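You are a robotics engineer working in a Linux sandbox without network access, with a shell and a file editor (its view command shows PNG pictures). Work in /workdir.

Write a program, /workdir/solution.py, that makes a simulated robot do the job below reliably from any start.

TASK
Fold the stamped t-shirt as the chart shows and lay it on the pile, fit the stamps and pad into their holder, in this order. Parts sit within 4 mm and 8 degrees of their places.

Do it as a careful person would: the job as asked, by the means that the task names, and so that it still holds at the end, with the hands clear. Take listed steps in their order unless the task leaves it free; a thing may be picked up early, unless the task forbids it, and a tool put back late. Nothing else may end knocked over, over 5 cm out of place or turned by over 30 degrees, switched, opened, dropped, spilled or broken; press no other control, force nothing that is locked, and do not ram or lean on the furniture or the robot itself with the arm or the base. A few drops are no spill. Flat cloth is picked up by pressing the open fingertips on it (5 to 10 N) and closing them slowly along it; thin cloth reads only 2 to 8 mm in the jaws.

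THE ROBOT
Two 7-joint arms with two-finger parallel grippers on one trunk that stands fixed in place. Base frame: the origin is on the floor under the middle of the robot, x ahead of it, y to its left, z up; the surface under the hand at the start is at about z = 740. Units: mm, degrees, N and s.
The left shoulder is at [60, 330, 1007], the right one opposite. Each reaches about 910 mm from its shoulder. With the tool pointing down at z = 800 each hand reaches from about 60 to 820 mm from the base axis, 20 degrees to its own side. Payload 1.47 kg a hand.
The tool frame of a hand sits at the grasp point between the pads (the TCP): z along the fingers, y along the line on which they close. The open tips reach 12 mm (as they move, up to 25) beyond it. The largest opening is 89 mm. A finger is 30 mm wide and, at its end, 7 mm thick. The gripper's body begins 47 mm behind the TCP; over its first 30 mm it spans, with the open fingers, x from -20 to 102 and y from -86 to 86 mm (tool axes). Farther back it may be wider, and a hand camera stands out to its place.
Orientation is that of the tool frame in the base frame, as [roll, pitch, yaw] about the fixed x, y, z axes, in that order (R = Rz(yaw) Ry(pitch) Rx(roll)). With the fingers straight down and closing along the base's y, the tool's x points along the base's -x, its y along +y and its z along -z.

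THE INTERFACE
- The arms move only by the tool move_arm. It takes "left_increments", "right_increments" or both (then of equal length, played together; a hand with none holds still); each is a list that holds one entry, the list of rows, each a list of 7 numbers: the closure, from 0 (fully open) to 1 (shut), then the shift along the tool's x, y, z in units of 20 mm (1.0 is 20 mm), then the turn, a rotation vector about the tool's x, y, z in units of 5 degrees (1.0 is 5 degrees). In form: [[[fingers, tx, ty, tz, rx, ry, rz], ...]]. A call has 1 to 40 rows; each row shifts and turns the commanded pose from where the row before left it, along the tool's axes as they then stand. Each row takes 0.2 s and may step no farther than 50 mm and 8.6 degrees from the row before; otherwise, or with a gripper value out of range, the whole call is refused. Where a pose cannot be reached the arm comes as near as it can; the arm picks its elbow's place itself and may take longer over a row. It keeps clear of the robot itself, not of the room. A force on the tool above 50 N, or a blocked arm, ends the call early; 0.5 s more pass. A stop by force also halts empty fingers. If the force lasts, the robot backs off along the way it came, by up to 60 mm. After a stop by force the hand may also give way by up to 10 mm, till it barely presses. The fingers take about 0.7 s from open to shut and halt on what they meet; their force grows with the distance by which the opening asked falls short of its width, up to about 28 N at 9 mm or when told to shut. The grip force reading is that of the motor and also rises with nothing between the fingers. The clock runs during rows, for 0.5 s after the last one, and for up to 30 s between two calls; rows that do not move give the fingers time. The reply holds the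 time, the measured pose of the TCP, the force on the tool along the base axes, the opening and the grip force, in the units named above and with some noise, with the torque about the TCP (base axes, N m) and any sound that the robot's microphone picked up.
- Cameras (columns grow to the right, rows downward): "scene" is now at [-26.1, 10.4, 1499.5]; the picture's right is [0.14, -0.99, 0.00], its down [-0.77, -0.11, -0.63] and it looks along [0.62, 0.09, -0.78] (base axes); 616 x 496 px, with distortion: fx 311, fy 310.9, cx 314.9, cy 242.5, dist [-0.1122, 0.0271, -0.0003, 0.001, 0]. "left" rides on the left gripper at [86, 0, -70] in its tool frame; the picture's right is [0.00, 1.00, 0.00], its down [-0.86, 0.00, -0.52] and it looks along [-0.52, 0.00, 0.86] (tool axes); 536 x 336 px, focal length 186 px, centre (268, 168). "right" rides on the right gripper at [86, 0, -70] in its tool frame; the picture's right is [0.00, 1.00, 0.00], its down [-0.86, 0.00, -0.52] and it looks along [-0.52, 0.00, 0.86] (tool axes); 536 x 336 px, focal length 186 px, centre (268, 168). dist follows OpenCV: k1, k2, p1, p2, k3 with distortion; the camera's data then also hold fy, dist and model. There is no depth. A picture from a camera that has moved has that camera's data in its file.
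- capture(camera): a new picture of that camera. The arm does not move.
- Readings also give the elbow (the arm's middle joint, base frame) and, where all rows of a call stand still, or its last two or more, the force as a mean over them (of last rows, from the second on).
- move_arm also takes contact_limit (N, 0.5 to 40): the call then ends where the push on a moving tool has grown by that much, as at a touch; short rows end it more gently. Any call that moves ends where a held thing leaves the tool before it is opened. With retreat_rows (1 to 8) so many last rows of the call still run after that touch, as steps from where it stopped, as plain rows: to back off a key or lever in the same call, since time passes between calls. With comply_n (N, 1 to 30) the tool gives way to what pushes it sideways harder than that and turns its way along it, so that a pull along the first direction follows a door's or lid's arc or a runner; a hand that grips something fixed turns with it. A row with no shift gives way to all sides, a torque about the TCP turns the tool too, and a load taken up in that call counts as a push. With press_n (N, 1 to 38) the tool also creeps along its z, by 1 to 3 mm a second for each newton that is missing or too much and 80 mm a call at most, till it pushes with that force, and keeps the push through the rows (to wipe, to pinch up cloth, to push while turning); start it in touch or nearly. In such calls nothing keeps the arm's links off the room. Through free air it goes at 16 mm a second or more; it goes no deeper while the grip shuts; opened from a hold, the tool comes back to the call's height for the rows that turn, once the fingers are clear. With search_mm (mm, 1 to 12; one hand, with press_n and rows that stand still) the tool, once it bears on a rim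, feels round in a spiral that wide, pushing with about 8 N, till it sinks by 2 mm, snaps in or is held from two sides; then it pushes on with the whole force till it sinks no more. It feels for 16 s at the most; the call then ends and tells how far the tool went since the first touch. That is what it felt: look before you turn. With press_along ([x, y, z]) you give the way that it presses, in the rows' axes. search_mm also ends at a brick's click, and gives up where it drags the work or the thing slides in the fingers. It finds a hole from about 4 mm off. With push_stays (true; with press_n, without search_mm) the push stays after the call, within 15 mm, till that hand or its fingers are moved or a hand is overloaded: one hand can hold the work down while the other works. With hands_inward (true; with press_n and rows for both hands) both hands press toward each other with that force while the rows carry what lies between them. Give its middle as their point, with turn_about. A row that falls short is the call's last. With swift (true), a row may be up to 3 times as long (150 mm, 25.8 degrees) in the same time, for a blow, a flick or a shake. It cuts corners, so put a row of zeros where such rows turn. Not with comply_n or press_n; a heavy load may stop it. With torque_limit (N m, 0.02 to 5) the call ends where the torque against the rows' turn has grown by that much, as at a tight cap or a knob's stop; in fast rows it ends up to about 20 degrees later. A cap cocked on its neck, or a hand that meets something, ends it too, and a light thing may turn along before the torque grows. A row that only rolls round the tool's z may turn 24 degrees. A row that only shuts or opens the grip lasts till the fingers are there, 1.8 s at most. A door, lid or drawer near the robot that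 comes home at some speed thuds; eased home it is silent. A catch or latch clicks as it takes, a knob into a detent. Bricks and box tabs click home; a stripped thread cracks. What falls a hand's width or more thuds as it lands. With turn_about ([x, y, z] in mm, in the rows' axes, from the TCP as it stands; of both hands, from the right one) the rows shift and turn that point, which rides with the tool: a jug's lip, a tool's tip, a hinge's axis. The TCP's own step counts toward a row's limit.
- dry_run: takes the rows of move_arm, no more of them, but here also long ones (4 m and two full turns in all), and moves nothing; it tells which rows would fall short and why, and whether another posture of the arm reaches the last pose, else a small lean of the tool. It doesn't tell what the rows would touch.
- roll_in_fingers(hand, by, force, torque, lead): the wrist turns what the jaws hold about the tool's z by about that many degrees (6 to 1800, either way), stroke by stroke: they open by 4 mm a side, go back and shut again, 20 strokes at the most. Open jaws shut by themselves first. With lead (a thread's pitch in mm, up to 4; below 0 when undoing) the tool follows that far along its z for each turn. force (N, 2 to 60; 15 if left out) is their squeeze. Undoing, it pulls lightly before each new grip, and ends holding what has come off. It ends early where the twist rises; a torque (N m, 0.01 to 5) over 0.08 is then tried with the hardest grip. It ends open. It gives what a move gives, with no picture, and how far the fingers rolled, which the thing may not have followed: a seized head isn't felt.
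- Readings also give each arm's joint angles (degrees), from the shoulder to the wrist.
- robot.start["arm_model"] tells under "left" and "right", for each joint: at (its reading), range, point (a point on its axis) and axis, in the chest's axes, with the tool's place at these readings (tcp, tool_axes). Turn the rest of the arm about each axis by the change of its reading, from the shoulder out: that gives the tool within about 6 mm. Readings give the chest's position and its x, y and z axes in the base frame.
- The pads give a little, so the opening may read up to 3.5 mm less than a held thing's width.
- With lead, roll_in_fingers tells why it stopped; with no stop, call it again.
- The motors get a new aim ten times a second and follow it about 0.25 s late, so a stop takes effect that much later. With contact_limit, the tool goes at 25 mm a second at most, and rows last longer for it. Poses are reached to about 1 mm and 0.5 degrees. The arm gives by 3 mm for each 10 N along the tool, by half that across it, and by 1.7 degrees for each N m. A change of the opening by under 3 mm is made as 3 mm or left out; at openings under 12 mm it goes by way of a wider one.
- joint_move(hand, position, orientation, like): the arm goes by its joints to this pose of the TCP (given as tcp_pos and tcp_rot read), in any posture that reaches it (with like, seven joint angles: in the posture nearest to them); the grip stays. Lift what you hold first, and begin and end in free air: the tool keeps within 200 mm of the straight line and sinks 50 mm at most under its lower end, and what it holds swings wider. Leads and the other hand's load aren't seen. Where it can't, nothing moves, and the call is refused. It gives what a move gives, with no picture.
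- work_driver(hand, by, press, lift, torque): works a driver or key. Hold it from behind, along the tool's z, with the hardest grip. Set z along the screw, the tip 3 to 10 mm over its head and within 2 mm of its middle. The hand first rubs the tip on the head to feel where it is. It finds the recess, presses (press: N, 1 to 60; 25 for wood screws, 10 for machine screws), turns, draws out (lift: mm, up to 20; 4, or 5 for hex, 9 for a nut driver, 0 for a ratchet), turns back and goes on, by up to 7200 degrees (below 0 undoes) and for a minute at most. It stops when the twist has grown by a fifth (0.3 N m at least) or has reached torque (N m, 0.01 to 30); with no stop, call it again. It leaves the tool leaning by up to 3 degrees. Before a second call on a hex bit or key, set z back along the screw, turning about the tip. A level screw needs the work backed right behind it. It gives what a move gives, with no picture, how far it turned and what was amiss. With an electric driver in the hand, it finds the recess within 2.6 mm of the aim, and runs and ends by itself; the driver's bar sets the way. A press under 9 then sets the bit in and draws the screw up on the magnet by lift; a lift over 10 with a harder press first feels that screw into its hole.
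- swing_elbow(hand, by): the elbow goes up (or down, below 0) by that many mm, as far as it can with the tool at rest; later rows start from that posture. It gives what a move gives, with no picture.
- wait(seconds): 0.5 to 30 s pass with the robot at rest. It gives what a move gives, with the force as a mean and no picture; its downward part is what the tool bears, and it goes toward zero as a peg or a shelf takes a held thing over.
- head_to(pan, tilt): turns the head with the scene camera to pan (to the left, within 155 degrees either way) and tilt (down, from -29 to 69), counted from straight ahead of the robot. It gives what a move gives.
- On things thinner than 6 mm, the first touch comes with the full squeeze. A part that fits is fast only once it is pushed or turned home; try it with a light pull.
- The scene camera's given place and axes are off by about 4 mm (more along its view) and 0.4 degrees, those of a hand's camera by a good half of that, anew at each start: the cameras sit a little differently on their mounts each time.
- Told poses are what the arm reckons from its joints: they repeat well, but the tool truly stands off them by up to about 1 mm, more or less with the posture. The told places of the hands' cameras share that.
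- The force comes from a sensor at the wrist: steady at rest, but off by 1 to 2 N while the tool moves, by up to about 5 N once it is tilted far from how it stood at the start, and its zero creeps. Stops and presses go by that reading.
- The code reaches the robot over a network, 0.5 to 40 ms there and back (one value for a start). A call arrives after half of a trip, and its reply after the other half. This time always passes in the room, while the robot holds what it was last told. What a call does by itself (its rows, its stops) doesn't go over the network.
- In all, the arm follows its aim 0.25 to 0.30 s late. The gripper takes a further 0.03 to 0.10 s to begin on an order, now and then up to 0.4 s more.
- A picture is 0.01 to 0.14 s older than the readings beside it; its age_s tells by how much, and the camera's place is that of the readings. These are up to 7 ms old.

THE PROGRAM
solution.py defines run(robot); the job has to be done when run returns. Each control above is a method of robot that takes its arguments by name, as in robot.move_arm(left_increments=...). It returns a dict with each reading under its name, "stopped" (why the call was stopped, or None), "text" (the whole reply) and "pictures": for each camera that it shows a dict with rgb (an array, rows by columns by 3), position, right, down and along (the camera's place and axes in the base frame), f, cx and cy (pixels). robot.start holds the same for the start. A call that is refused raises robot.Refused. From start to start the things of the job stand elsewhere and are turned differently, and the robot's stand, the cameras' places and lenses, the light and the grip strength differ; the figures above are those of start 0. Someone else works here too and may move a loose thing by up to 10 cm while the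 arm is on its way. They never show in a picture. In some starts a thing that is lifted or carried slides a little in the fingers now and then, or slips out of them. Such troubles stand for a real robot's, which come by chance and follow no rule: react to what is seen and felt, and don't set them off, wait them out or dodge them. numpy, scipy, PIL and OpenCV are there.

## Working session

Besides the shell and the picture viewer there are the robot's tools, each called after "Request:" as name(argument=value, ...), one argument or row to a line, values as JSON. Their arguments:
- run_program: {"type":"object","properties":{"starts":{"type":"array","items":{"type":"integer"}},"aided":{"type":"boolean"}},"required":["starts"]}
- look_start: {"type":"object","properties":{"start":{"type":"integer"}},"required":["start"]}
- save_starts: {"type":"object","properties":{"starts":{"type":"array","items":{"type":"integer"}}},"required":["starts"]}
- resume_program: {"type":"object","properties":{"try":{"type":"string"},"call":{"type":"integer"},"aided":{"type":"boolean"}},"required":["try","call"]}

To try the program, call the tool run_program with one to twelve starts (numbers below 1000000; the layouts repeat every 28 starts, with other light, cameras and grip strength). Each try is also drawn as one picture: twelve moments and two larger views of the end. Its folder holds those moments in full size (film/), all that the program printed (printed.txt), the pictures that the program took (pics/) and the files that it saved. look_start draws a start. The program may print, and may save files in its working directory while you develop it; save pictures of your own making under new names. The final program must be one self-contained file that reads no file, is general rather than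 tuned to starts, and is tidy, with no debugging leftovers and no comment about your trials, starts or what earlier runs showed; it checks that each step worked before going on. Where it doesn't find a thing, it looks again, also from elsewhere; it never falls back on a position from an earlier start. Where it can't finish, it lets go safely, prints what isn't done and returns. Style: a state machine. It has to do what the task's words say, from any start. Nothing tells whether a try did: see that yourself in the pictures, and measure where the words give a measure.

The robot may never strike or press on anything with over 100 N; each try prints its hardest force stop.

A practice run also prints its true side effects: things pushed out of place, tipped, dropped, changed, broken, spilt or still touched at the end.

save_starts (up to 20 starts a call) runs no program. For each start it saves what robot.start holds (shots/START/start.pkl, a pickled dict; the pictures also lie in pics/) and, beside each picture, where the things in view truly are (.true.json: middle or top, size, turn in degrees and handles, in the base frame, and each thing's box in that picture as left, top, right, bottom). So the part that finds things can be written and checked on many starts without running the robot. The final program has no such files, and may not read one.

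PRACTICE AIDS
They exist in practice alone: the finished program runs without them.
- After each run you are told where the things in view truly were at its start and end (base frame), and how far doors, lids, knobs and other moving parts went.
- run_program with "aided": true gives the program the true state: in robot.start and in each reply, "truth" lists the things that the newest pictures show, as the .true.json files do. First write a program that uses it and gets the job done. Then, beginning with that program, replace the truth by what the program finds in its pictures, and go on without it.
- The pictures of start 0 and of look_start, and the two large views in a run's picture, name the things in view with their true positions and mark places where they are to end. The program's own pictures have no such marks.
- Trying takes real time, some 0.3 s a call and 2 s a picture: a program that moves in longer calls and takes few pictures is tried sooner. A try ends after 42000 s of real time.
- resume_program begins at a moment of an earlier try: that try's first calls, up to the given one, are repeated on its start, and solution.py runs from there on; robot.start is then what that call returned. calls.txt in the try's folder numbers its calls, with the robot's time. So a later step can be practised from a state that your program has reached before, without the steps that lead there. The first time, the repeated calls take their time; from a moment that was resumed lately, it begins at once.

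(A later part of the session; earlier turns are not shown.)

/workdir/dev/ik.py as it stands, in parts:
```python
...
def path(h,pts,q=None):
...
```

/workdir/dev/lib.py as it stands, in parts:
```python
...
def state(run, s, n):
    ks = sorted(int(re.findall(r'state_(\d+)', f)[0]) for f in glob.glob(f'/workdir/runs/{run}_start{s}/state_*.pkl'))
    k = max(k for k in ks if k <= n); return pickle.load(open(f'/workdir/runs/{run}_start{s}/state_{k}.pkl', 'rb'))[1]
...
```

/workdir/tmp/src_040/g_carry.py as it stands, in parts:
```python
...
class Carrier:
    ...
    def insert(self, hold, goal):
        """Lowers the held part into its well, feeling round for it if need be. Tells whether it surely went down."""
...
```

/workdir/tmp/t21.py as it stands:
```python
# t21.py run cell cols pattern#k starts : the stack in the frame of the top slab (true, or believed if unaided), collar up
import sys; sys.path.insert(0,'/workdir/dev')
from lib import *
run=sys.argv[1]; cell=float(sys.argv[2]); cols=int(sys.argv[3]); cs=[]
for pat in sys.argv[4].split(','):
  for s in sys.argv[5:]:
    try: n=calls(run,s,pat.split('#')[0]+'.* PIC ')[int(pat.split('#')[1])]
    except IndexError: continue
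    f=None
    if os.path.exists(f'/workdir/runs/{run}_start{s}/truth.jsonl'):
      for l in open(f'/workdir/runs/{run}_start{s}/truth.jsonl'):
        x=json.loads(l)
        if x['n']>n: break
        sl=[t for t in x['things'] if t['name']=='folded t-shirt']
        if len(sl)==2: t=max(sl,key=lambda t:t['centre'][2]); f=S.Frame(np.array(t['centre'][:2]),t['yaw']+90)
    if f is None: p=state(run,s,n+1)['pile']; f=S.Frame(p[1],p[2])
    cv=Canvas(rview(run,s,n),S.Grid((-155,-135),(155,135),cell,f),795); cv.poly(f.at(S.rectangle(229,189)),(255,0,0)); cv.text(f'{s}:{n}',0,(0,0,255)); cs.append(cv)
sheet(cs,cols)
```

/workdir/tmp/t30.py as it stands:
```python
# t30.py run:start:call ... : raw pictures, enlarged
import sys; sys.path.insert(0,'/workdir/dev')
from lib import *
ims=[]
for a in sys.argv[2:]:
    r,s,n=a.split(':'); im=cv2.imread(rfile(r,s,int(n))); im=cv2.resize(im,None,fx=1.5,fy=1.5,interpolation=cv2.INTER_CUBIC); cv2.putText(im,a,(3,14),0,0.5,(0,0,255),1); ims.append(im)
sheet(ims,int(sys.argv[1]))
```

Request:
run_program(
  starts=[588,589,590,591,592,593,594,595,596,597,598,599],
)

```text
start 588: the program ran to its end; ended at 617 s after 337 calls; force stops 0; side effects: none; picture: runs/040_start588/film.png
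truly, at the start (base frame, mm): stamped t-shirt middle [640.0, -99.0, 766.0], its own corners (two of the hem, then the upper outer ends) [[656.0, -109.0, 741.0], [634.0, -46.0, 741.0], [620.0, -6.0, 745.0], [689.0, -185.0, 741.0]], the middle of its top edge [663.0, 14.0, 741.0], 24% lying open; stamp holder middle [731.0, 253.0, 748.0], turned -22.0 degrees; round fabric stamp middle [444.0, 209.0, 754.0], turned 49.0 degrees; square fabric stamp middle [378.0, 183.0, 754.0], turned -101.0 degrees; hexagon fabric stamp middle [569.0, 125.0, 754.0], turned 145.0 degrees; oblong fabric stamp middle [471.0, 77.0, 754.0], turned 151.0 degrees; fabric ink pad middle [423.0, 300.0, 751.0], turned -80.0 degrees; folded t-shirt middle [529.0, -402.0, 771.0], turned -111.0 degrees; folded t-shirt middle [539.0, -398.0, 750.0], turned -114.0 degrees
truly, at the end (base frame, mm): stamped t-shirt middle [524.0, -401.0, 795.0], its own corners (two of the hem, then the upper outer ends) [[646.0, -382.0, 791.0], [599.0, -462.0, 791.0], [542.0, -443.0, 798.0], [530.0, -393.0, 796.0]], the middle of its top edge [626.0, -447.0, 783.0], 28% lying open; stamp holder middle [729.0, 248.0, 748.0], turned -21.0 degrees; round fabric stamp middle [686.0, 298.0, 762.0], turned 39.0 degrees; square fabric stamp middle [741.0, 276.0, 762.0], turned -111.0 degrees; hexagon fabric stamp middle [665.0, 242.0, 762.0], turned 99.0 degrees; oblong fabric stamp middle [719.0, 221.0, 762.0], turned 159.0 degrees; fabric ink pad middle [782.0, 228.0, 759.0], turned -21.0 degrees
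Trying to clear the work zone: the hexagon stamp is not where it was
Trying to clear the work zone: the oblong stamp is not where it was
Done.

start 589: the program ran to its end; ended at 605 s after 319 calls; force stops 0; side effects: none; picture: runs/040_start589/film.png
truly, at the start (base frame, mm): stamped t-shirt middle [570.0, -185.0, 766.0], its own corners (two of the hem, then the upper outer ends) [[589.0, -183.0, 741.0], [535.0, -145.0, 741.0], [500.0, -121.0, 745.0], [661.0, -224.0, 741.0]], the middle of its top edge [523.0, -80.0, 741.0], 24% lying open; stamp holder middle [605.0, 97.0, 748.0], turned 142.0 degrees; round fabric stamp middle [451.0, 331.0, 754.0], turned 98.0 degrees; square fabric stamp middle [446.0, -4.0, 754.0], turned 147.0 degrees; hexagon fabric stamp middle [352.0, 72.0, 754.0], turned -92.0 degrees; oblong fabric stamp middle [336.0, 232.0, 754.0], turned -83.0 degrees; fabric ink pad middle [438.0, 244.0, 751.0], turned 87.0 degrees; folded t-shirt middle [483.0, -477.0, 771.0], turned -75.0 degrees; folding chart middle [797.0, -275.0, 873.0], turned -92.0 degrees; folded t-shirt middle [493.0, -465.0, 750.0], turned -77.0 degrees
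truly, at the end (base frame, mm): stamped t-shirt middle [495.0, -474.0, 796.0], its own corners (two of the hem, then the upper outer ends) [[577.0, -411.0, 790.0], [610.0, -483.0, 788.0], [524.0, -478.0, 791.0], [511.0, -454.0, 796.0]], the middle of its top edge [599.0, -433.0, 784.0], 27% lying open; stamp holder middle [602.0, 97.0, 748.0], turned 142.0 degrees; round fabric stamp middle [629.0, 36.0, 762.0], turned 97.0 degrees; square fabric stamp middle [583.0, 71.0, 762.0], turned 142.0 degrees; hexagon fabric stamp middle [667.0, 84.0, 762.0], turned -98.0 degrees; oblong fabric stamp middle [619.0, 118.0, 762.0], turned -38.0 degrees; fabric ink pad middle [558.0, 131.0, 759.0], turned 142.0 degrees; folded t-shirt middle [501.0, -473.0, 771.0], turned -66.0 degrees; folded t-shirt middle [508.0, -469.0, 750.0], turned -70.0 degrees
Trying to clear the work zone: the holder is not squarely in the fingers
Done.

start 590: the program ran to its end; ended at 593 s after 312 calls; force stops 0; side effects: none; picture: runs/040_start590/film.png
truly, at the start (base frame, mm): stamped t-shirt middle [570.0, -195.0, 766.0], its own corners (two of the hem, then the upper outer ends) [[588.0, -200.0, 741.0], [552.0, -144.0, 741.0], [528.0, -110.0, 745.0], [639.0, -265.0, 741.0]], the middle of its top edge [564.0, -78.0, 741.0], 24% lying open; stamp holder middle [655.0, 265.0, 748.0], turned 138.0 degrees; round fabric stamp middle [466.0, 269.0, 754.0], turned 98.0 degrees; square fabric stamp middle [476.0, -43.0, 754.0], turned -52.0 degrees; hexagon fabric stamp middle [666.0, 99.0, 754.0], turned 110.0 degrees; oblong fabric stamp middle [537.0, -35.0, 754.0], turned -1.0 degrees; fabric ink pad middle [442.0, 133.0, 751.0], turned 88.0 degrees
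truly, at the end (base frame, mm): stamped t-shirt middle [609.0, -532.0, 797.0], its own corners (two of the hem, then the upper outer ends) [[677.0, -472.0, 797.0], [683.0, -577.0, 788.0], [669.0, -595.0, 798.0], [632.0, -539.0, 798.0]], the middle of its top edge [732.0, -521.0, 782.0], 30% lying open; stamp holder middle [659.0, 267.0, 748.0], turned 138.0 degrees; round fabric stamp middle [682.0, 205.0, 762.0], turned 118.0 degrees; square fabric stamp middle [639.0, 244.0, 762.0], turned 48.0 degrees; hexagon fabric stamp middle [722.0, 250.0, 762.0], turned 79.0 degrees; oblong fabric stamp middle [677.0, 288.0, 762.0], turned 138.0 degrees; fabric ink pad middle [617.0, 304.0, 759.0], turned 138.0 degrees
Done.

start 591: the program ran to its end; ended at 673 s after 343 calls; force stops 0; side effects: none; picture: runs/040_start591/film.png
truly, at the start (base frame, mm): stamped t-shirt middle [629.0, -202.0, 766.0], its own corners (two of the hem, then the upper outer ends) [[648.0, -205.0, 741.0], [606.0, -154.0, 741.0], [578.0, -123.0, 745.0], [706.0, -264.0, 741.0]], the middle of its top edge [609.0, -88.0, 741.0], 24% lying open; stamp holder middle [706.0, 223.0, 748.0], turned 90.0 degrees; round fabric stamp middle [587.0, -66.0, 756.0], turned -123.0 degrees; square fabric stamp middle [486.0, 305.0, 754.0], turned -16.0 degrees; hexagon fabric stamp middle [475.0, 178.0, 754.0], turned 142.0 degrees; oblong fabric stamp middle [601.0, 16.0, 754.0], turned -99.0 degrees; fabric ink pad middle [565.0, 190.0, 751.0], turned -17.0 degrees
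truly, at the end (base frame, mm): stamped t-shirt middle [561.0, -648.0, 796.0], its own corners (two of the hem, then the upper outer ends) [[637.0, -573.0, 788.0], [653.0, -684.0, 791.0], [611.0, -678.0, 802.0], [583.0, -594.0, 801.0]], the middle of its top edge [681.0, -629.0, 783.0], 28% lying open; stamp holder middle [716.0, 232.0, 748.0], turned 88.0 degrees; round fabric stamp middle [682.0, 175.0, 762.0], turned -107.0 degrees; square fabric stamp middle [685.0, 233.0, 762.0], turned -2.0 degrees; hexagon fabric stamp middle [743.0, 174.0, 762.0], turned 90.0 degrees; oblong fabric stamp middle [743.0, 232.0, 762.0], turned -92.0 degrees; fabric ink pad middle [718.0, 287.0, 759.0], turned -92.0 degrees; folded t-shirt middle [572.0, -652.0, 771.0], turned -78.0 degrees; folded t-shirt middle [580.0, -644.0, 750.0], turned -81.0 degrees
Trying to fit the stamps and the pad: the square stamp is not squarely in the fingers
Done.

start 592: the program ran to its end; ended at 888 s after 421 calls; force stops 0; side effects: none; picture: runs/040_start592/film.png
truly, at the start (base frame, mm): stamped t-shirt middle [604.0, -591.0, 766.0], its own corners (two of the hem, then the upper outer ends) [[622.0, -595.0, 741.0], [580.0, -543.0, 741.0], [554.0, -510.0, 745.0], [679.0, -654.0, 741.0]], the middle of its top edge [587.0, -477.0, 741.0], 24% lying open; stamp holder middle [679.0, -209.0, 748.0], turned 82.0 degrees; round fabric stamp middle [467.0, -332.0, 754.0], turned 141.0 degrees; square fabric stamp middle [404.0, -35.0, 754.0], turned -91.0 degrees; hexagon fabric stamp middle [348.0, -200.0, 754.0], turned 99.0 degrees; oblong fabric stamp middle [341.0, -316.0, 754.0], turned -172.0 degrees; fabric ink pad middle [486.0, -72.0, 751.0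], turned 169.0 degrees; folding chart middle [841.0, -547.0, 873.0], turned -79.0 degrees
truly, at the end (base frame, mm): stamped t-shirt middle [478.0, -955.0, 796.0], its own corners (two of the hem, then the upper outer ends) [[585.0, -912.0, 789.0], [567.0, -976.0, 794.0], [519.0, -1007.0, 795.0], [475.0, -945.0, 800.0]], the middle of its top edge [591.0, -961.0, 783.0], 27% lying open; stamp holder middle [684.0, -202.0, 748.0], turned 82.0 degrees; round fabric stamp middle [645.0, -256.0, 762.0], turned -158.0 degrees; square fabric stamp middle [653.0, -198.0, 762.0], turned -7.0 degrees; hexagon fabric stamp middle [706.0, -263.0, 762.0], turned -158.0 degrees; oblong fabric stamp middle [710.0, -205.0, 762.0], turned -98.0 degrees; fabric ink pad middle [693.0, -146.0, 759.0], turned 82.0 degrees; folded t-shirt middle [486.0, -958.0, 771.0], turned -92.0 degrees; folded t-shirt middle [491.0, -964.0, 750.0], turned -97.0 degrees
Trying to clear the work zone: the square stamp is not squarely in the fingers
Done.

start 593: the program ran to its end; ended at 547 s after 278 calls; force stops 0; side effects: none; picture: runs/040_start593/film.png
truly, at the start (base frame, mm): stamped t-shirt middle [583.0, -172.0, 766.0], its own corners (two of the hem, then the upper outer ends) [[602.0, -175.0, 741.0], [557.0, -126.0, 741.0], [529.0, -95.0, 745.0], [662.0, -231.0, 741.0]], the middle of its top edge [560.0, -60.0, 741.0], 24% lying open; stamp holder middle [525.0, 110.0, 748.0], turned 151.0 degrees; round fabric stamp middle [679.0, 297.0, 754.0], turned -29.0 degrees; square fabric stamp middle [459.0, 258.0, 754.0], turned 92.0 degrees; hexagon fabric stamp middle [368.0, 9.0, 754.0], turned 131.0 degrees; oblong fabric stamp middle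 [742.0, 269.0, 754.0], turned 164.0 degrees; fabric ink pad middle [537.0, 386.0, 751.0], turned -81.0 degrees
truly, at the end (base frame, mm): stamped t-shirt middle [495.0, -505.0, 795.0], its own corners (two of the hem, then the upper outer ends) [[593.0, -459.0, 785.0], [570.0, -511.0, 807.0], [550.0, -544.0, 804.0], [524.0, -514.0, 795.0]], the middle of its top edge [604.0, -486.0, 784.0], 27% lying open; stamp holder middle [527.0, 109.0, 748.0], turned 151.0 degrees; round fabric stamp middle [564.0, 54.0, 762.0], turned -41.0 degrees; square fabric stamp middle [513.0, 81.0, 762.0], turned 62.0 degrees; hexagon fabric stamp middle [593.0, 108.0, 762.0], turned 92.0 degrees; oblong fabric stamp middle [541.0, 133.0, 762.0], turned 152.0 degrees; fabric ink pad middle [479.0, 136.0, 759.0], turned -28.0 degrees; folded t-shirt middle [502.0, -508.0, 771.0], turned -81.0 degrees; folded t-shirt middle [511.0, -501.0, 750.0], turned -83.0 degrees
Done.

start 594: the program ran to its end; ended at 633 s after 333 calls; force stops 0; side effects: none; picture: runs/040_start594/film.png
truly, at the start (base frame, mm): stamped t-shirt middle [585.0, -134.0, 766.0], its own corners (two of the hem, then the upper outer ends) [[603.0, -140.0, 741.0], [567.0, -84.0, 741.0], [543.0, -48.0, 745.0], [654.0, -205.0, 741.0]], the middle of its top edge [580.0, -19.0, 741.0], 24% lying open; stamp holder middle [667.0, 105.0, 748.0], turned 59.0 degrees; round fabric stamp middle [515.0, 207.0, 754.0], turned 99.0 degrees; square fabric stamp middle [384.0, 114.0, 754.0], turned 158.0 degrees; hexagon fabric stamp middle [526.0, 281.0, 754.0], turned -28.0 degrees; oblong fabric stamp middle [528.0, 91.0, 754.0], turned 152.0 degrees; fabric ink pad middle [439.0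, 13.0, 751.0], turned 96.0 degrees
truly, at the end (base frame, mm): stamped t-shirt middle [648.0, -540.0, 796.0], its own corners (two of the hem, then the upper outer ends) [[745.0, -555.0, 789.0], [720.0, -636.0, 793.0], [667.0, -538.0, 810.0], [661.0, -496.0, 795.0]], the middle of its top edge [749.0, -593.0, 783.0], 27% lying open; stamp holder middle [667.0, 103.0, 748.0], turned 59.0 degrees; round fabric stamp middle [611.0, 69.0, 762.0], turned 49.0 degrees; square fabric stamp middle [640.0, 120.0, 762.0], turned 148.0 degrees; hexagon fabric stamp middle [661.0, 38.0, 762.0], turned -61.0 degrees; oblong fabric stamp middle [690.0, 88.0, 762.0], turned 59.0 degrees; fabric ink pad middle [697.0, 152.0, 759.0], turned -121.0 degrees
Trying to put the holder back: the holder is not squarely in the fingers
Done.

start 595: the program ran to its end; ended at 666 s after 347 calls; force stops 0; side effects: none; picture: runs/040_start595/film.png
truly, at the start (base frame, mm): stamped t-shirt middle [653.0, -649.0, 766.0], its own corners (two of the hem, then the upper outer ends) [[672.0, -650.0, 741.0], [624.0, -604.0, 741.0], [593.0, -575.0, 745.0], [737.0, -701.0, 741.0]], the middle of its top edge [622.0, -538.0, 741.0], 24% lying open; stamp holder middle [720.0, -264.0, 748.0], turned -63.0 degrees; round fabric stamp middle [409.0, -103.0, 754.0], turned -83.0 degrees; square fabric stamp middle [636.0, -87.0, 754.0], turned 157.0 degrees; hexagon fabric stamp middle [442.0, -432.0, 754.0], turned 74.0 degrees; oblong fabric stamp middle [478.0, -217.0, 754.0], turned 99.0 degrees; fabric ink pad middle [597.0, -465.0, 751.0], turned 0.0 degrees
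truly, at the end (base frame, mm): stamped t-shirt middle [518.0, -928.0, 797.0], its own corners (two of the hem, then the upper outer ends) [[618.0, -927.0, 787.0], [589.0, -992.0, 788.0], [536.0, -1000.0, 800.0], [549.0, -954.0, 786.0]], the middle of its top edge [622.0, -976.0, 783.0], 28% lying open; stamp holder middle [722.0, -267.0, 748.0], turned -63.0 degrees; round fabric stamp middle [724.0, -201.0, 762.0], turned -49.0 degrees; square fabric stamp middle [750.0, -253.0, 762.0], turned 117.0 degrees; hexagon fabric stamp middle [670.0, -229.0, 762.0], turned 116.0 degrees; oblong fabric stamp middle [698.0, -279.0, 762.0], turned 116.0 degrees; fabric ink pad middle [747.0, -317.0, 759.0], turned 117.0 degrees; folded t-shirt middle [526.0, -939.0, 771.0], turned -110.0 degrees; folded t-shirt middle [527.0, -935.0, 750.0], turned -114.0 degrees
Trying to put the pile back: the left hand fell short
Done.

start 596: the program ran to its end; ended at 575 s after 307 calls; force stops 1, the hardest at 50 N; side effects: none; picture: runs/040_start596/film.png
truly, at the start (base frame, mm): stamped t-shirt middle [400.0, -165.0, 766.0], its own corners (two of the hem, then the upper outer ends) [[414.0, -178.0, 741.0], [405.0, -112.0, 741.0], [399.0, -71.0, 745.0], [433.0, -259.0, 741.0]], the middle of its top edge [445.0, -59.0, 741.0], 24% lying open; stamp holder middle [535.0, 186.0, 748.0], turned -7.0 degrees; round fabric stamp middle [249.0, 329.0, 754.0], turned 128.0 degrees; square fabric stamp middle [343.0, 180.0, 754.0], turned -28.0 degrees; hexagon fabric stamp middle [523.0, 335.0, 754.0], turned 158.0 degrees; oblong fabric stamp middle [351.0, 30.0, 754.0], turned -44.0 degrees; fabric ink pad middle [342.0, 323.0, 751.0], turned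 12.0 degrees; folding chart middle [743.0, -141.0, 873.0], turned -91.0 degrees
truly, at the end (base frame, mm): stamped t-shirt middle [542.0, -498.0, 795.0], its own corners (two of the hem, then the upper outer ends) [[646.0, -520.0, 790.0], [616.0, -572.0, 790.0], [520.0, -539.0, 792.0], [590.0, -470.0, 794.0]], the middle of its top edge [627.0, -578.0, 787.0], 27% lying open; stamp holder middle [535.0, 182.0, 748.0], turned -7.0 degrees; round fabric stamp middle [481.0, 219.0, 762.0], turned 80.0 degrees; square fabric stamp middle [538.0, 213.0, 762.0], turned -6.0 degrees; hexagon fabric stamp middle [474.0, 160.0, 762.0], turned 113.0 degrees; oblong fabric stamp middle [531.0, 155.0, 762.0], turned -7.0 degrees; fabric ink pad middle [591.0, 176.0, 759.0], turned -7.0 degrees; folded t-shirt middle [543.0, -508.0, 771.0], turned -126.0 degrees; bar tray middle [538.0, 900.0, 745.0], turned -90.0 degrees; folded t-shirt middle [548.0, -506.0, 750.0], turned -130.0 degrees; side bar middle [573.0, 825.0, 752.0], turned 0.0 degrees
Trying to clear the work zone: stopped in row 6 (left hand): the held thing left the tool; the commanded pose is now the measured one
Trying to clear the work zone: stopped in row 13 (left hand): the force on the tool passed its limit at 50 N (the readings are from after the stop); the commanded pose is now the measured one
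Done.

start 597: the program ran to its end; ended at 575 s after 302 calls; force stops 0; side effects: none; picture: runs/040_start597/film.png
truly, at the start (base frame, mm): stamped t-shirt middle [598.0, -203.0, 766.0], its own corners (two of the hem, then the upper outer ends) [[616.0, -208.0, 741.0], [576.0, -154.0, 741.0], [550.0, -121.0, 745.0], [672.0, -269.0, 741.0]], the middle of its top edge [584.0, -89.0, 741.0], 24% lying open; stamp holder middle [700.0, 128.0, 748.0], turned 4.0 degrees; round fabric stamp middle [527.0, 100.0, 754.0], turned 17.0 degrees; square fabric stamp middle [356.0, 184.0, 754.0], turned -136.0 degrees; hexagon fabric stamp middle [444.0, 101.0, 754.0], turned 38.0 degrees; oblong fabric stamp middle [466.0, 297.0, 754.0], turned 171.0 degrees; fabric ink pad middle [490.0, 431.0, 751.0], turned 17.0 degrees
truly, at the end (base frame, mm): stamped t-shirt middle [523.0, -554.0, 794.0], its own corners (two of the hem, then the upper outer ends) [[587.0, -463.0, 787.0], [622.0, -548.0, 792.0], [590.0, -602.0, 803.0], [557.0, -537.0, 793.0]], the middle of its top edge [622.0, -494.0, 783.0], 29% lying open; stamp holder middle [706.0, 130.0, 748.0], turned 3.0 degrees; round fabric stamp middle [647.0, 159.0, 762.0], turned -12.0 degrees; square fabric stamp middle [705.0, 162.0, 762.0], turned -177.0 degrees; hexagon fabric stamp middle [650.0, 99.0, 762.0], turned 4.0 degrees; oblong fabric stamp middle [706.0, 102.0, 762.0], turned -177.0 degrees; fabric ink pad middle [762.0, 134.0, 759.0], turned 3.0 degrees; folded t-shirt middle [532.0, -554.0, 771.0], turned -60.0 degrees; folded t-shirt middle [535.0, -552.0, 750.0], turned -62.0 degrees
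Trying to put the holder back: stopped in row 8 (left hand): the held thing left the tool; the commanded pose is now the measured one
Done.

start 598: the program ran to its end; ended at 939 s after 520 calls; force stops 1, the hardest at 50 N; side effects: none; picture: runs/040_start598/film.png
truly, at the start (base frame, mm): stamped t-shirt middle [540.0, -232.0, 766.0], its own corners (two of the hem, then the upper outer ends) [[556.0, -242.0, 741.0], [534.0, -179.0, 741.0], [519.0, -139.0, 745.0], [592.0, -316.0, 741.0]], the middle of its top edge [561.0, -119.0, 741.0], 24% lying open; stamp holder middle [657.0, 71.0, 748.0], turned 13.0 degrees; round fabric stamp middle [517.0, 329.0, 754.0], turned 156.0 degrees; square fabric stamp middle [512.0, 197.0, 754.0], turned -41.0 degrees; hexagon fabric stamp middle [361.0, -44.0, 754.0], turned 144.0 degrees; oblong fabric stamp middle [509.0, 44.0, 754.0], turned 112.0 degrees; fabric ink pad middle [397.0, 216.0, 751.0], turned -108.0 degrees
truly, at the end (base frame, mm): stamped t-shirt middle [526.0, -644.0, 796.0], its own corners (two of the hem, then the upper outer ends) [[628.0, -651.0, 787.0], [582.0, -723.0, 787.0], [522.0, -666.0, 801.0], [520.0, -654.0, 792.0]], the middle of its top edge [635.0, -697.0, 783.0], 29% lying open; stamp holder middle [673.0, 27.0, 748.0], turned -4.0 degrees; round fabric stamp middle [617.0, 62.0, 762.0], turned 99.0 degrees; square fabric stamp middle [675.0, 57.0, 762.0], turned -94.0 degrees; hexagon fabric stamp middle [613.0, 3.0, 762.0], turned 116.0 degrees; oblong fabric stamp middle [711.0, -68.0, 754.0], turned -180.0 degrees; fabric ink pad middle [728.0, 23.0, 759.0], turned 177.0 degrees; folded t-shirt middle [534.0, -650.0, 771.0], turned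 -115.0 degrees; folded t-shirt middle [538.0, -647.0, 750.0], turned -118.0 degrees
Trying to fit the stamps and the pad: stopped in row 4 (left hand): the force on the tool passed its limit at 50 N (the readings are from after the stop); the commanded pose is now the measured one
Trying to fit the stamps and the pad: the holder is not where it was
Trying to fit the stamps and the pad: stopped in row 6 (right hand): the held thing left the tool; the commanded pose is now the measured one
Trying to fit the stamps and the pad: the oblong stamp cannot be taken to a free place
Trying to fit the stamps and the pad: the oblong stamp cannot be taken to a free place
Trying to fit the stamps and the pad: the oblong stamp cannot be taken to a free place
Trying to fit the stamps and the pad: the oblong stamp cannot be taken to a free place
Trying to fit the stamps and the pad: the oblong stamp cannot be taken to a free place
Trying to fit the stamps and the pad: the oblong stamp cannot be taken to a free place
Trying to fit the stamps and the pad: the oblong stamp cannot be taken to a free place
Trying to fit the stamps and the pad: the oblong stamp cannot be taken to a free place

start 599: the program ran to its end; ended at 615 s after 325 calls; force stops 0; side effects: none; picture: runs/040_start599/film.png
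truly, at the start (base frame, mm): stamped t-shirt middle [631.0, -130.0, 766.0], its own corners (two of the hem, then the upper outer ends) [[646.0, -141.0, 741.0], [629.0, -77.0, 741.0], [617.0, -36.0, 745.0], [675.0, -218.0, 741.0]], the middle of its top edge [661.0, -19.0, 741.0], 23% lying open; stamp holder middle [733.0, 179.0, 748.0], turned 99.0 degrees; round fabric stamp middle [528.0, 73.0, 754.0], turned 18.0 degrees; square fabric stamp middle [511.0, 342.0, 754.0], turned -125.0 degrees; hexagon fabric stamp middle [396.0, 22.0, 754.0], turned 103.0 degrees; oblong fabric stamp middle [576.0, 157.0, 754.0], turned -51.0 degrees; fabric ink pad middle [595.0, 328.0, 751.0], turned 0.0 degrees
truly, at the end (base frame, mm): stamped t-shirt middle [608.0, -456.0, 795.0], its own corners (two of the hem, then the upper outer ends) [[705.0, -392.0, 791.0], [717.0, -488.0, 791.0], [632.0, -474.0, 806.0], [631.0, -500.0, 793.0]], the middle of its top edge [719.0, -450.0, 785.0], 27% lying open; stamp holder middle [737.0, 178.0, 748.0], turned 100.0 degrees; round fabric stamp middle [717.0, 115.0, 762.0], turned -2.0 degrees; square fabric stamp middle [707.0, 172.0, 762.0], turned -170.0 degrees; hexagon fabric stamp middle [776.0, 125.0, 762.0], turned 100.0 degrees; oblong fabric stamp middle [764.0, 182.0, 762.0], turned -80.0 degrees; fabric ink pad middle [728.0, 233.0, 759.0], turned -80.0 degrees
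Trying to put the holder back: the holder is not squarely in the fingers
Done.
```

```bash
cd /workdir; python3 tmp/t39.py 040 2>&1 | cut -c1-160 | head -14; python3 tmp/t21.py 040 1.0 4 'inspect#-1' 588 589 590 591 592 593 594 595 596 597 598 599 2>&1 | tail -3
```

```text
040 588  seen [-2 -5 -4  8]
040 589  seen [-4 -4 -5  7]
040 590  seen [4 6 5 6]
040 591  seen [ 3  5 -6 -1]
040 592  seen [-3 -1 -1  4]
040 593  seen [-1  2  3 -2]
040 594  seen [ 0 -7 -3  9]
040 595  seen [ 3  9  2 -6]
040 596  seen [-1 -4  7 -9]
040 597  seen [ 3  3 12  6]
040 598  seen [ 4  2 -2  6]
040 599  seen [-7 -2  4 -3]
```

View /workdir/tmp/a.png

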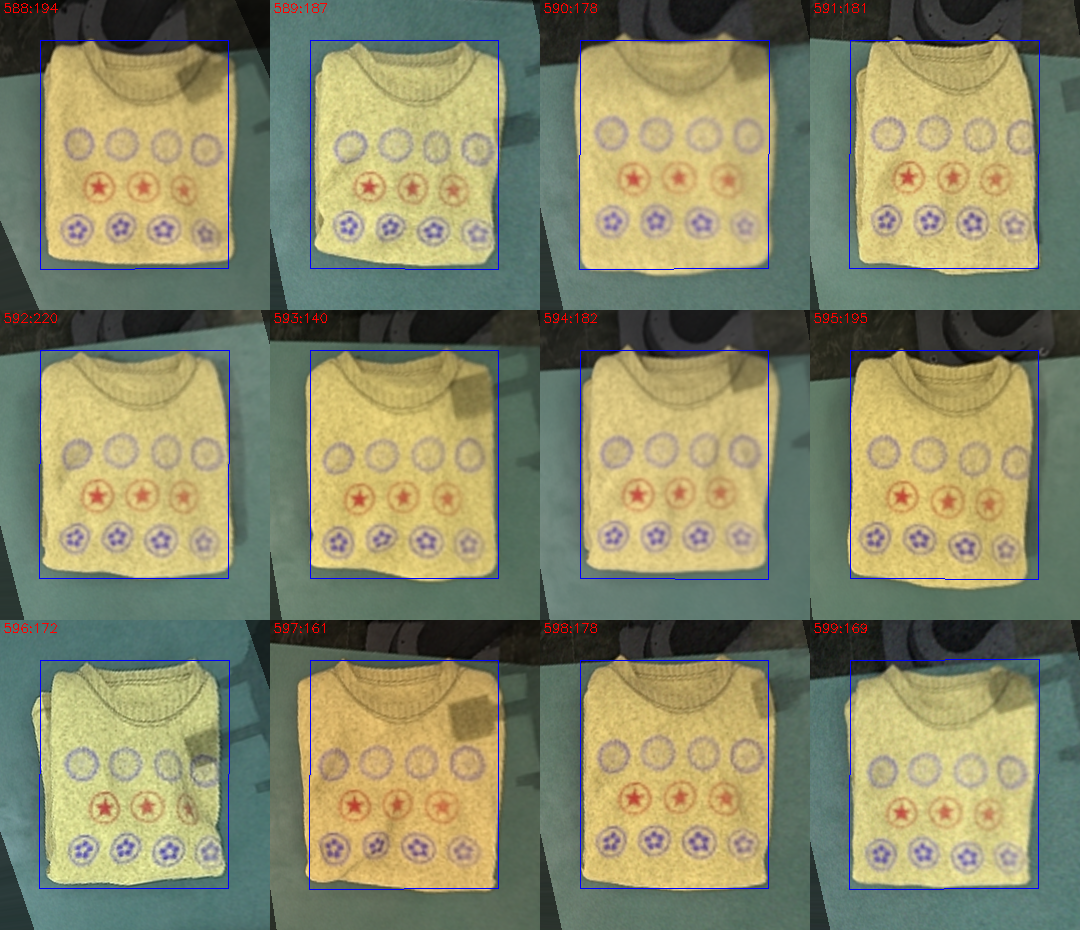

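```bash
cd /workdir
n=$(grep -n 'limit at 50\|passed its' runs/040_start598/log.txt | head -1 | cut -d: -f1); sed -n "$((n-22)),$((n+3))p" runs/040_start598/log.txt | cut -c1-175; echo; n=$(grep -n 'passed its' runs/040_start596/log.txt | head -1 | cut -d: -f1); sed -n "$((n-14)),$((n+3))p" runs/040_start596/log.txt | cut -c1-175
```

```text
234 carry<bring<fit 1 t478 R5191 l[516, 329, 775] j[26, -15, -25] o58.0 F[1, 0, 0] 
235 grip<carry<bring<fit 1 t478 R5194 l[516, 328, 775] j[26, -16, -24] o40.0 F[1, 0, 0] 
236 skim<carry<bring<fit 9 t481 R5202 l[584, 133, 807] j[36, -26, -39] o40.0 F[1, 1, 0] 
237 insert<carry<bring<fit PIC left
238 skim<insert<carry<bring 3 t482 R5209 l[592, 89, 806] j[35, -26, -35] o40.0 F[1, 0, 0] 
239 lower<insert<carry<bring 2 t483 R5213 l[591, 88, 804] j[35, -26, -35] o40.0 F[1, 0, 0] 
240 lower<insert<carry<bring 7 t485 R5219 l[593, 88, 783] j[33, -28, -34] o40.0 F[1, 0, 0] STOP stopped in row 7 (left hand): the force on the tool changed by as much as was a
  .. lower -0.2
241 grip<carry<bring<fit 1 t486 R5222 l[592, 88, 783] j[33, -28, -34] o48.0 F[1, 0, 0] 
242 lift_off<carry<bring<fit 3 t487 R5225 l[592, 88, 818] j[35, -26, -36] o48.0 F[1, 0, 0] 
== FIT call 242 t 487
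243 travel<close_view<sight_holder<check_wells 4 t488 R5228 l[651, 94, 923] j[35, -22, -42] o88.8 F[1, 0, 0] 
244 close_view<sight_holder<check_wells<fit PIC left
  .. plan ('oblong(436.7,294.9,-67.4)', 'oblong(663.5,44.8,193.6)', 'left', 0.0, 0)
245 travel<approach<carry<bring 8 t492 R5237 l[396, 278, 835] j[30, 11, 23] o46.5 F[1, 0, 0] 
246 sight<approach<carry<bring PIC left
  .. sight oblong(437.2,295.1,-67.5)
247 carry<bring<fit 4 t495 R5247 l[436, 295, 796] j[30, -2, 29] o46.5 F[1, 0, 0] 
248 carry<bring<fit 1 t497 R5251 l[437, 295, 776] j[28, -6, 32] o46.5 F[1, 0, 0] 
249 grip<carry<bring<fit 1 t498 R5254 l[437, 295, 776] j[28, -6, 32] o28.0 F[1, 0, 3] 
250 skim<carry<bring<fit 16 t502 R5267 l[654, 90, 823] j[39, -32, -37] o28.0 F[1, 0, 0] 
251 insert<carry<bring<fit PIC left
252 skim<insert<carry<bring 4 t503 R5273 l[658, 74, 810] j[38, -33, -36] o28.0 F[0, 0, 2] STOP stopped in row 4 (left hand): the force on the tool passed its limit at 50 N (th
!! TROUBLE stopped in row 4 (left hand): the force on the tool passed its limit at 50 N (the readings are from after the stop); the commanded pose is now the measured one
253 touch_down<let_go 12 t505 R5281 l[658, 75, 781] j[36, -34, -36] o0.0 F[1, 0, 1] STOP stopped in row 10 (left hand): the force on the tool changed by as much as was asked; 
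254 let_go 1 t507 R5285 l[658, 75, 781] j[36, -34, -36] o44.0 F[1, 0, 0] 

  .. lower 0.5
60 grip<carry<carry_to_any<set_aside 1 t105 R311 l[389, 408, 774] j[16, 0, 32] o58.0 F[0, 0, 0] 
61 lift_off<carry<carry_to_any<set_aside 3 t106 R314 l[388, 408, 809] j[15, 4, 30] o58.0 F[0, 0, 0] 
62 carry<carry_to_any<set_aside<clear 2 t107 R316 l[356, 375, 834] j[16, 9, 30] o88.9 F[0, 0, 0] 
63 sight<carry<carry_to_any<set_aside PIC left
  .. sight oblong(388.8,407.5,45.8)
== CLEAR call 63 t 107
  .. plan ('holder(568.0,203.3,10.0)', 'holder(644.0,376.0,90.0)', 'left', 90, 0)
64 travel<approach<carry<carry_to_any 14 t113 R335 l[619, 188, 916] j[22, -10, -149] o88.9 F[0, -1, 0] 
65 sight<approach<carry<carry_to_any PIC left
  .. sight holder(567.8,203.6,9.9)
66 carry<carry_to_any<set_aside<clear 5 t115 R342 l[572, 178, 788] j[21, -15, -144] o88.9 F[0, -1, 0] 
67 carry<carry_to_any<set_aside<clear 1 t117 R345 l[572, 179, 767] j[20, -16, -143] o88.9 F[0, 0, 0] 
68 grip<carry<carry_to_any<set_aside 1 t118 R351 l[572, 179, 767] j[20, -16, -143] o73.4 F[-1, 0, 0] 
69 skim<carry<carry_to_any<set_aside 13 t122 R363 l[659, 339, 779] j[5, -4, -102] o54.4 F[-1, 1, 6] STOP stopped in row 13 (left hand): the force on the tool passed its limit 
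!! TROUBLE stopped in row 13 (left hand): the force on the tool passed its limit at 50 N (the readings are from after the stop); the commanded pose is now the measured one
70 touch_down<let_go 4 t122 R366 l[658, 338, 781] j[5, -4, -102] o0.0 F[0, 0, 1] STOP stopped in row 1 (left hand): the force on the tool changed by as much as was asked; the 
71 let_go 1 t123 R370 l[656, 338, 781] j[6, -4, -102] o43.9 F[0, 0, 0] 
```

```bash
cd /workdir; sed -n '/^254 /,$p' runs/040_start598/log.txt | grep -v 'plan None' | grep 'PIC\|\.\.\|!!\|==\|STOP' | cut -c1-150 | head -40; python3 - <<'E'
import sys; sys.path.insert(0,'/workdir/dev')
from lib import *
d=state('040',598,251); print(d['table'][:5], d['holder'], d['fitted'], [(p[0],p[1].round(),p[3]) for p in d['parts']])
E
python3 tmp/t30.py 3 040:598:244 040:598:251 040:598:$(grep PIC runs/040_start598/log.txt | awk '$1>254{print $1; exit}') 040:596:65 040:596:$(grep PIC runs/040_start596/log.txt | awk '$1>70{print $1; exit}')
```

```text
== FIT call 256 t 510
258 close_view<labels_about<likely_spots<find_parts PIC left
261 look_toward<overview<likely_spots<find_parts PIC scene
263 close_view<find_parts<find_lost<fit PIC left
265 close_view<labels_about<likely_spots<find_parts PIC left
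267 close_view<labels_about<likely_spots<find_parts PIC left
269 close_view<labels_about<likely_spots<find_parts PIC left
271 close_view<find_parts<find_lost<fit PIC left
273 close_view<labels_about<likely_spots<find_parts PIC left
275 close_view<labels_about<likely_spots<find_parts PIC left
277 close_view<labels_about<likely_spots<find_parts PIC left
279 close_view<labels_about<likely_spots<find_parts PIC left
282 close_view<labels_about<likely_spots<find_parts PIC right
284 close_view<labels_about<likely_spots<find_parts PIC right
286 close_view<labels_about<likely_spots<find_parts PIC right
289 close_view<labels_about<likely_spots<find_parts PIC left
291 close_view<find_parts<find_lost<fit PIC left
293 close_view<labels_about<likely_spots<find_parts PIC left
295 close_view<labels_about<likely_spots<find_parts PIC left
297 close_view<sight_holder<check_wells<fit PIC left
  .. plan ('square(452.8,374.8,-41.1)', 'square(650.3,101.3,283.5)', 'left', 0.0, 0)
299 sight<approach<carry<bring PIC left
  .. sight square(452.8,375.3,-41.1)
304 insert<carry<bring<fit PIC left
307 lower<insert<carry<bring 7 t578 R5490 l[651, 100, 782] j[26, -24, 49] o36.8 F[1, 0, 1] STOP stopped in row 7 (left hand): the force on the tool ch
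  .. lower -0.5
== FIT call 309 t 580
311 look_toward<overview<likely_spots<find_parts PIC scene
313 close_view<find_parts<find_lost<fit PIC left
315 close_view<labels_about<likely_spots<find_parts PIC left
317 close_view<labels_about<likely_spots<find_parts PIC left
319 close_view<labels_about<likely_spots<find_parts PIC left
321 close_view<find_parts<find_lost<fit PIC left
323 close_view<labels_about<likely_spots<find_parts PIC left
325 close_view<labels_about<likely_spots<find_parts PIC left
327 close_view<labels_about<likely_spots<find_parts PIC left
329 close_view<labels_about<likely_spots<find_parts PIC left
332 close_view<labels_about<likely_spots<find_parts PIC right
334 close_view<find_parts<find_lost<fit PIC right
  .. name_part None
(np.float64(292.0), np.float64(448.0), np.float64(-924.0), (array([ 782., -202.]), -0.5787255656077548), 456.02020150492325) ('holder', array([656.02896314,  71.98852751]), np.float64(13.615491739859316), 740.0) ['round stamp'] [('oblong stamp', array([437., 295.]), 740.0), ('square stamp', array([453., 375.]), 740.0), ('ink pad', array([356., 375.]), 740.0), ('hexagon stamp', array([356., 250.]), 740.0), ('round stamp', array([592.,  88.]), np.float64(748.0))]
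```

View /workdir/tmp/a.png

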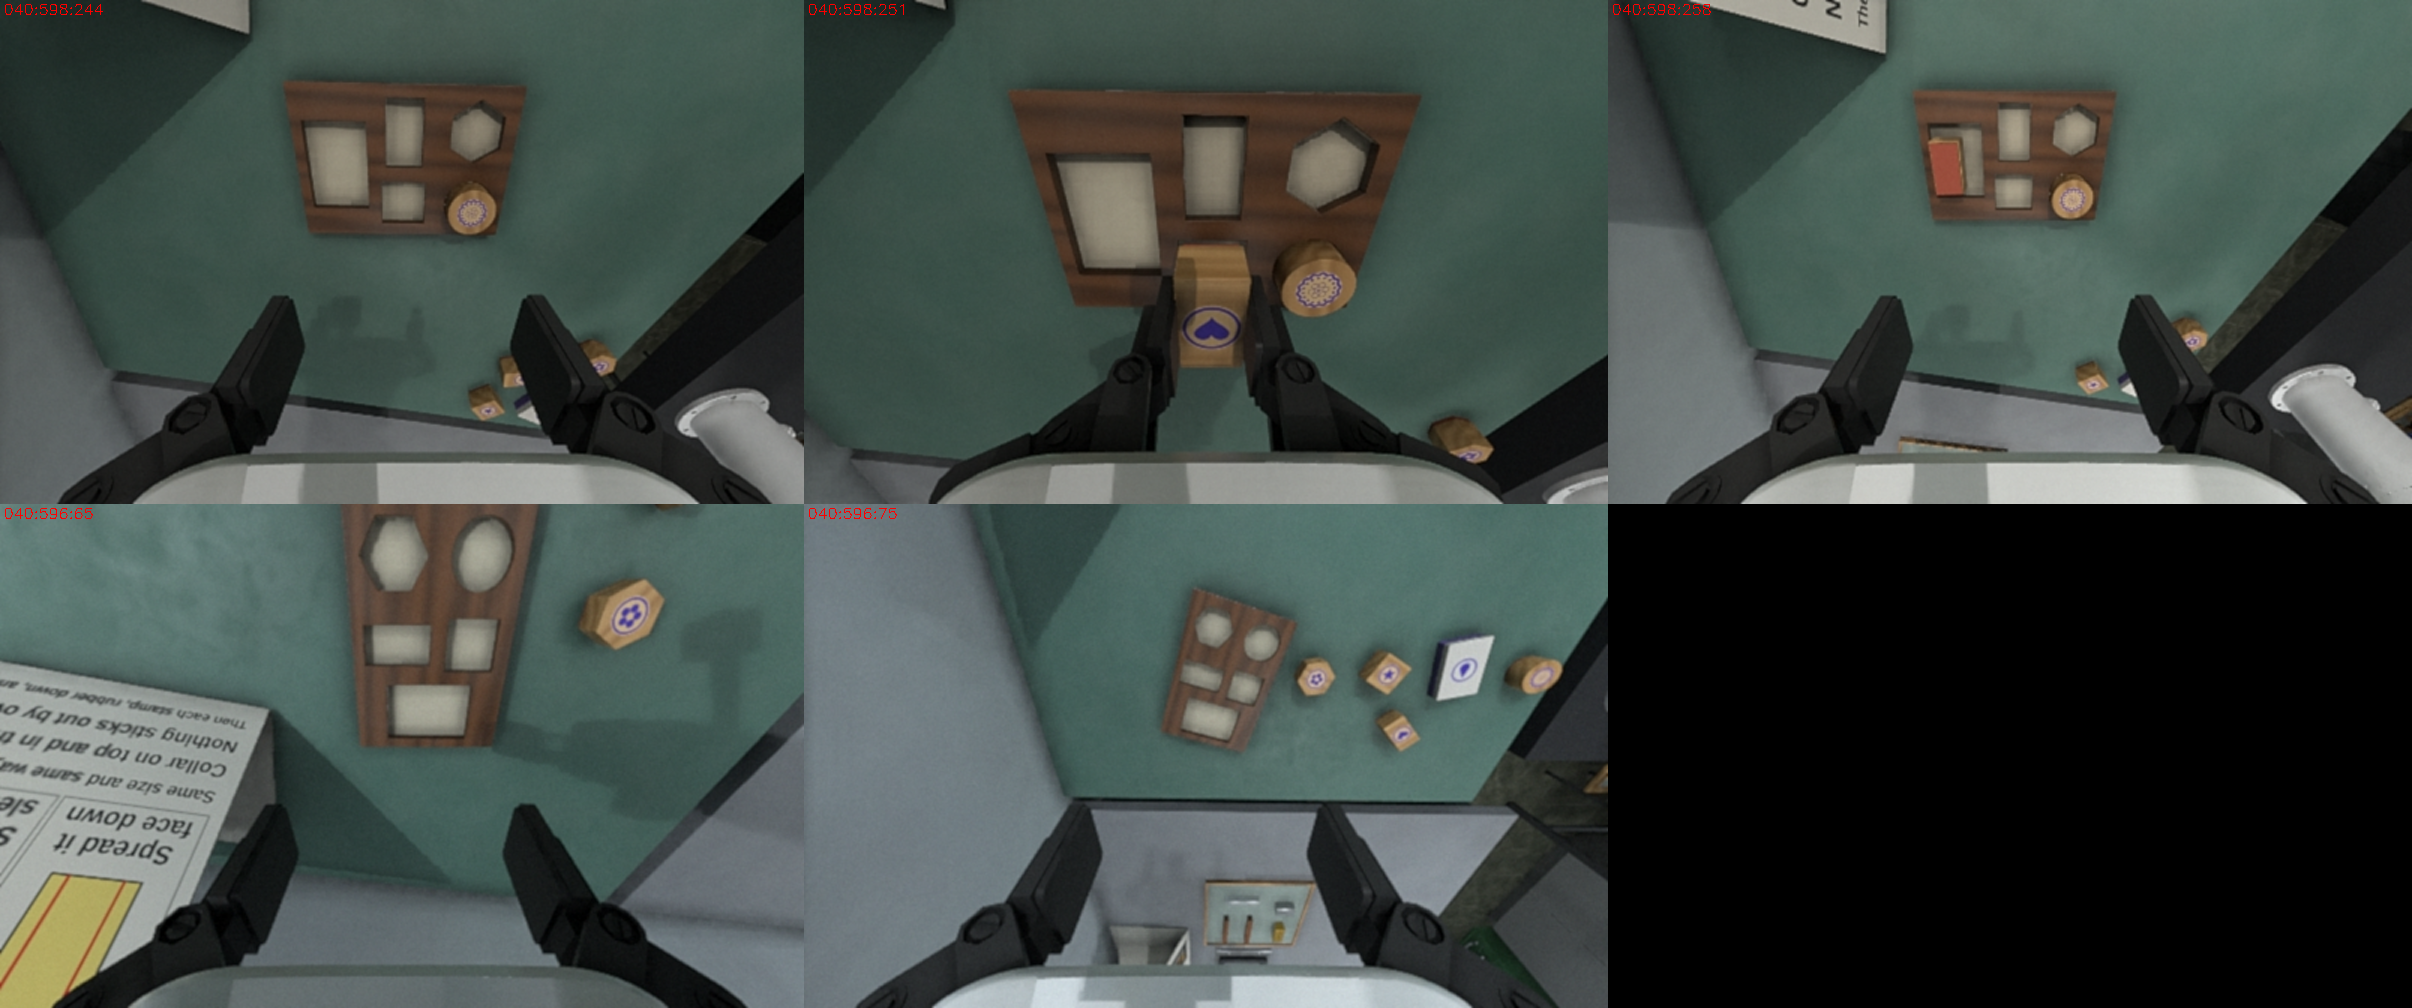

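```bash
cd /workdir; sed -n '/^334 /,$p' runs/040_start598/log.txt | grep -v 'plan None\|labels_about' | grep '\.\.\|!!\|==\|STOP\|insert<carry.* t' | cut -c1-135 | uniq | head -42; echo; grep -B7 -A1 'TROUBLE' runs/040_start595/log.txt | cut -c1-260
```

```text
  .. name_part None
  .. plan ('ink(356.3,375.4,71.8)', 'ink(712.2,83.7,13.4)', 'left', 90.0, 0)
  .. sight ink(356.1,375.3,71.9)
356 skim<insert<carry<bring 3 t645 R5683 l[712, 84, 801] j[38, -36, -132] o70.0 F[2, 0, 0] 
357 lower<insert<carry<bring 2 t646 R5686 l[712, 84, 798] j[38, -36, -132] o70.0 F[1, 1, 0] 
358 lower<insert<carry<bring 7 t648 R5691 l[713, 83, 794] j[38, -36, -132] o70.0 F[2, 0, 0] STOP stopped in row 3 (left hand): the forc
  .. lower 16.9
359 insert<carry<bring<fit 39 t656 R5731 l[712, 83, 794] j[38, -36, -132] o70.0 F[1, 0, 2] 
360 insert<carry<bring<fit 2 t669 R5793 l[715, 87, 787] j[37, -35, -132] o70.0 F[1, 0, 1] STOP stopped in row 2 (left hand): it sank an
  .. sight ink(717.5,89.2,14.1)
== FIT call 364 t 672
  .. name_part oblong(662.7,51.7,-0.5)
!! TROUBLE the holder is not where it was
== FIT call 383 t 702
  .. plan ('hexagon(355.5,249.9,24.1)', 'hexagon(608.4,2.0,-1.4)', 'right', 0.0, 0)
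  .. sight hexagon(356.0,249.8,24.1)
396 skim<carry<bring<fit 15 t722 R5930 r[448, 182, 785] j[47, -43, -32] o0.0 F[-1, 0, 1] STOP stopped in row 6 (right hand): the held t
!! TROUBLE stopped in row 6 (right hand): the held thing left the tool; the commanded pose is now the measured one
== FIT call 399 t 726
  .. name_part hexagon(396.4,241.4,-30.4)
408 touch_down<feel_seat<fit 8 t741 R5978 l[718, 88, 803] j[24, -22, 8] o0.0 F[2, 0, 1] STOP stopped in row 6 (left hand): the force on
  .. feel_seat ('ink pad', False, np.float64(757.0))
  .. plan ('ink(717.5,89.2,14.1)', 'ink(628.0,200.0,14.1)', 'left', 90.0, 0)
  .. sight ink(717.0,87.4,14.1)
417 lower<carry<carry_to_any<take_off 4 t758 R6031 l[628, 200, 774] j[46, -41, -128] o70.0 F[2, 0, 0] STOP stopped in row 4 (left hand)
  .. lower 5.1
  .. sight ink(627.8,199.9,14.2)
== FIT call 421 t 760
425 touch_down<feel_seat<fit 8 t769 R6060 l[665, 53, 800] j[23, -20, 10] o0.0 F[2, 0, 1] STOP stopped in row 8 (left hand): the force o
  .. feel_seat ('oblong stamp', False, np.float64(747.9))
!! TROUBLE the oblong stamp cannot be taken to a free place
== FIT call 428 t 775
  .. plan ('hexagon(396.4,241.4,-30.4)', 'hexagon(608.9,2.0,298.7)', 'right', 60.0, 0)
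  .. sight hexagon(397.3,241.1,-30.2)
439 skim<insert<carry<bring 3 t794 R6126 r[610, 1, 805] j[40, -35, -38] o39.2 F[-1, 0, 0] 
440 lower<insert<carry<bring 2 t795 R6129 r[609, 3, 805] j[40, -35, -38] o39.2 F[-1, 0, 1] 
441 lower<insert<carry<bring 7 t797 R6136 r[610, 2, 782] j[39, -36, -38] o39.2 F[-1, 0, 1] STOP stopped in row 7 (right hand): the forc
  .. lower -0.6
== FIT call 443 t 799
  .. plan ('ink(627.8,199.9,14.2)', 'ink(723.9,27.6,-1.4)', 'left', 90.0, 8)
  .. sight ink(627.8,200.1,14.4)
454 skim<insert<carry<bring 3 t819 R6208 l[722, 28, 804] j[38, -41, -140] o70.0 F[2, 1, 0] 

  .. sight_pile pile(460.9,-348.6,-116.3)
211 travel<shove<return_pile 18 t428 R4929 l[532, -203, 831] j[53, -26, -64] o88.8 F[1, 0, -1] r[390, -490, 828] j[-15, 18, 71] o88.8 F[0, 0, 0] 
212 shove<return_pile 3 t432 R4941 l[532, -205, 761] j[50, -27, -65] o88.8 F[1, 0, -1] r[392, -490, 759] j[-13, 31, 61] o88.8 F[0, 0, 0] 
213 shove<return_pile 16 t436 R5047 l[441, -220, 761] j[35, -32, -12] o88.8 F[0, 0, 2] r[480, -476, 760] j[-8, 21, 42] o88.8 F[0, -2, 1] 
214 shove<return_pile 16 t440 R5190 l[353, -274, 762] j[-4, -30, 58] o89.2 F[0, 1, 1] r[566, -422, 760] j[-1, 7, 18] o88.8 F[0, -1, 0] 
215 shove<return_pile 10 t442 R5247 l[314, -284, 802] j[-6, -29, 72] o88.8 F[1, 0, 0] r[606, -412, 806] j[0, 4, 12] o88.8 F[0, 0, 0] 
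  .. ['left hand out of reach, approached as far as the arm can: row 9 (row 9: the arm would meet the other arm; short by 6.0 mm and 0.0 degrees)']
!! TROUBLE the left hand fell short
216 let_go 4 t443 R5249 l[314, -285, 804] j[-6, -29, 71] o88.8 F[1, 0, -1] r[606, -412, 821] j[0, 4, 12] o88.8 F[0, 0, 0] 
```

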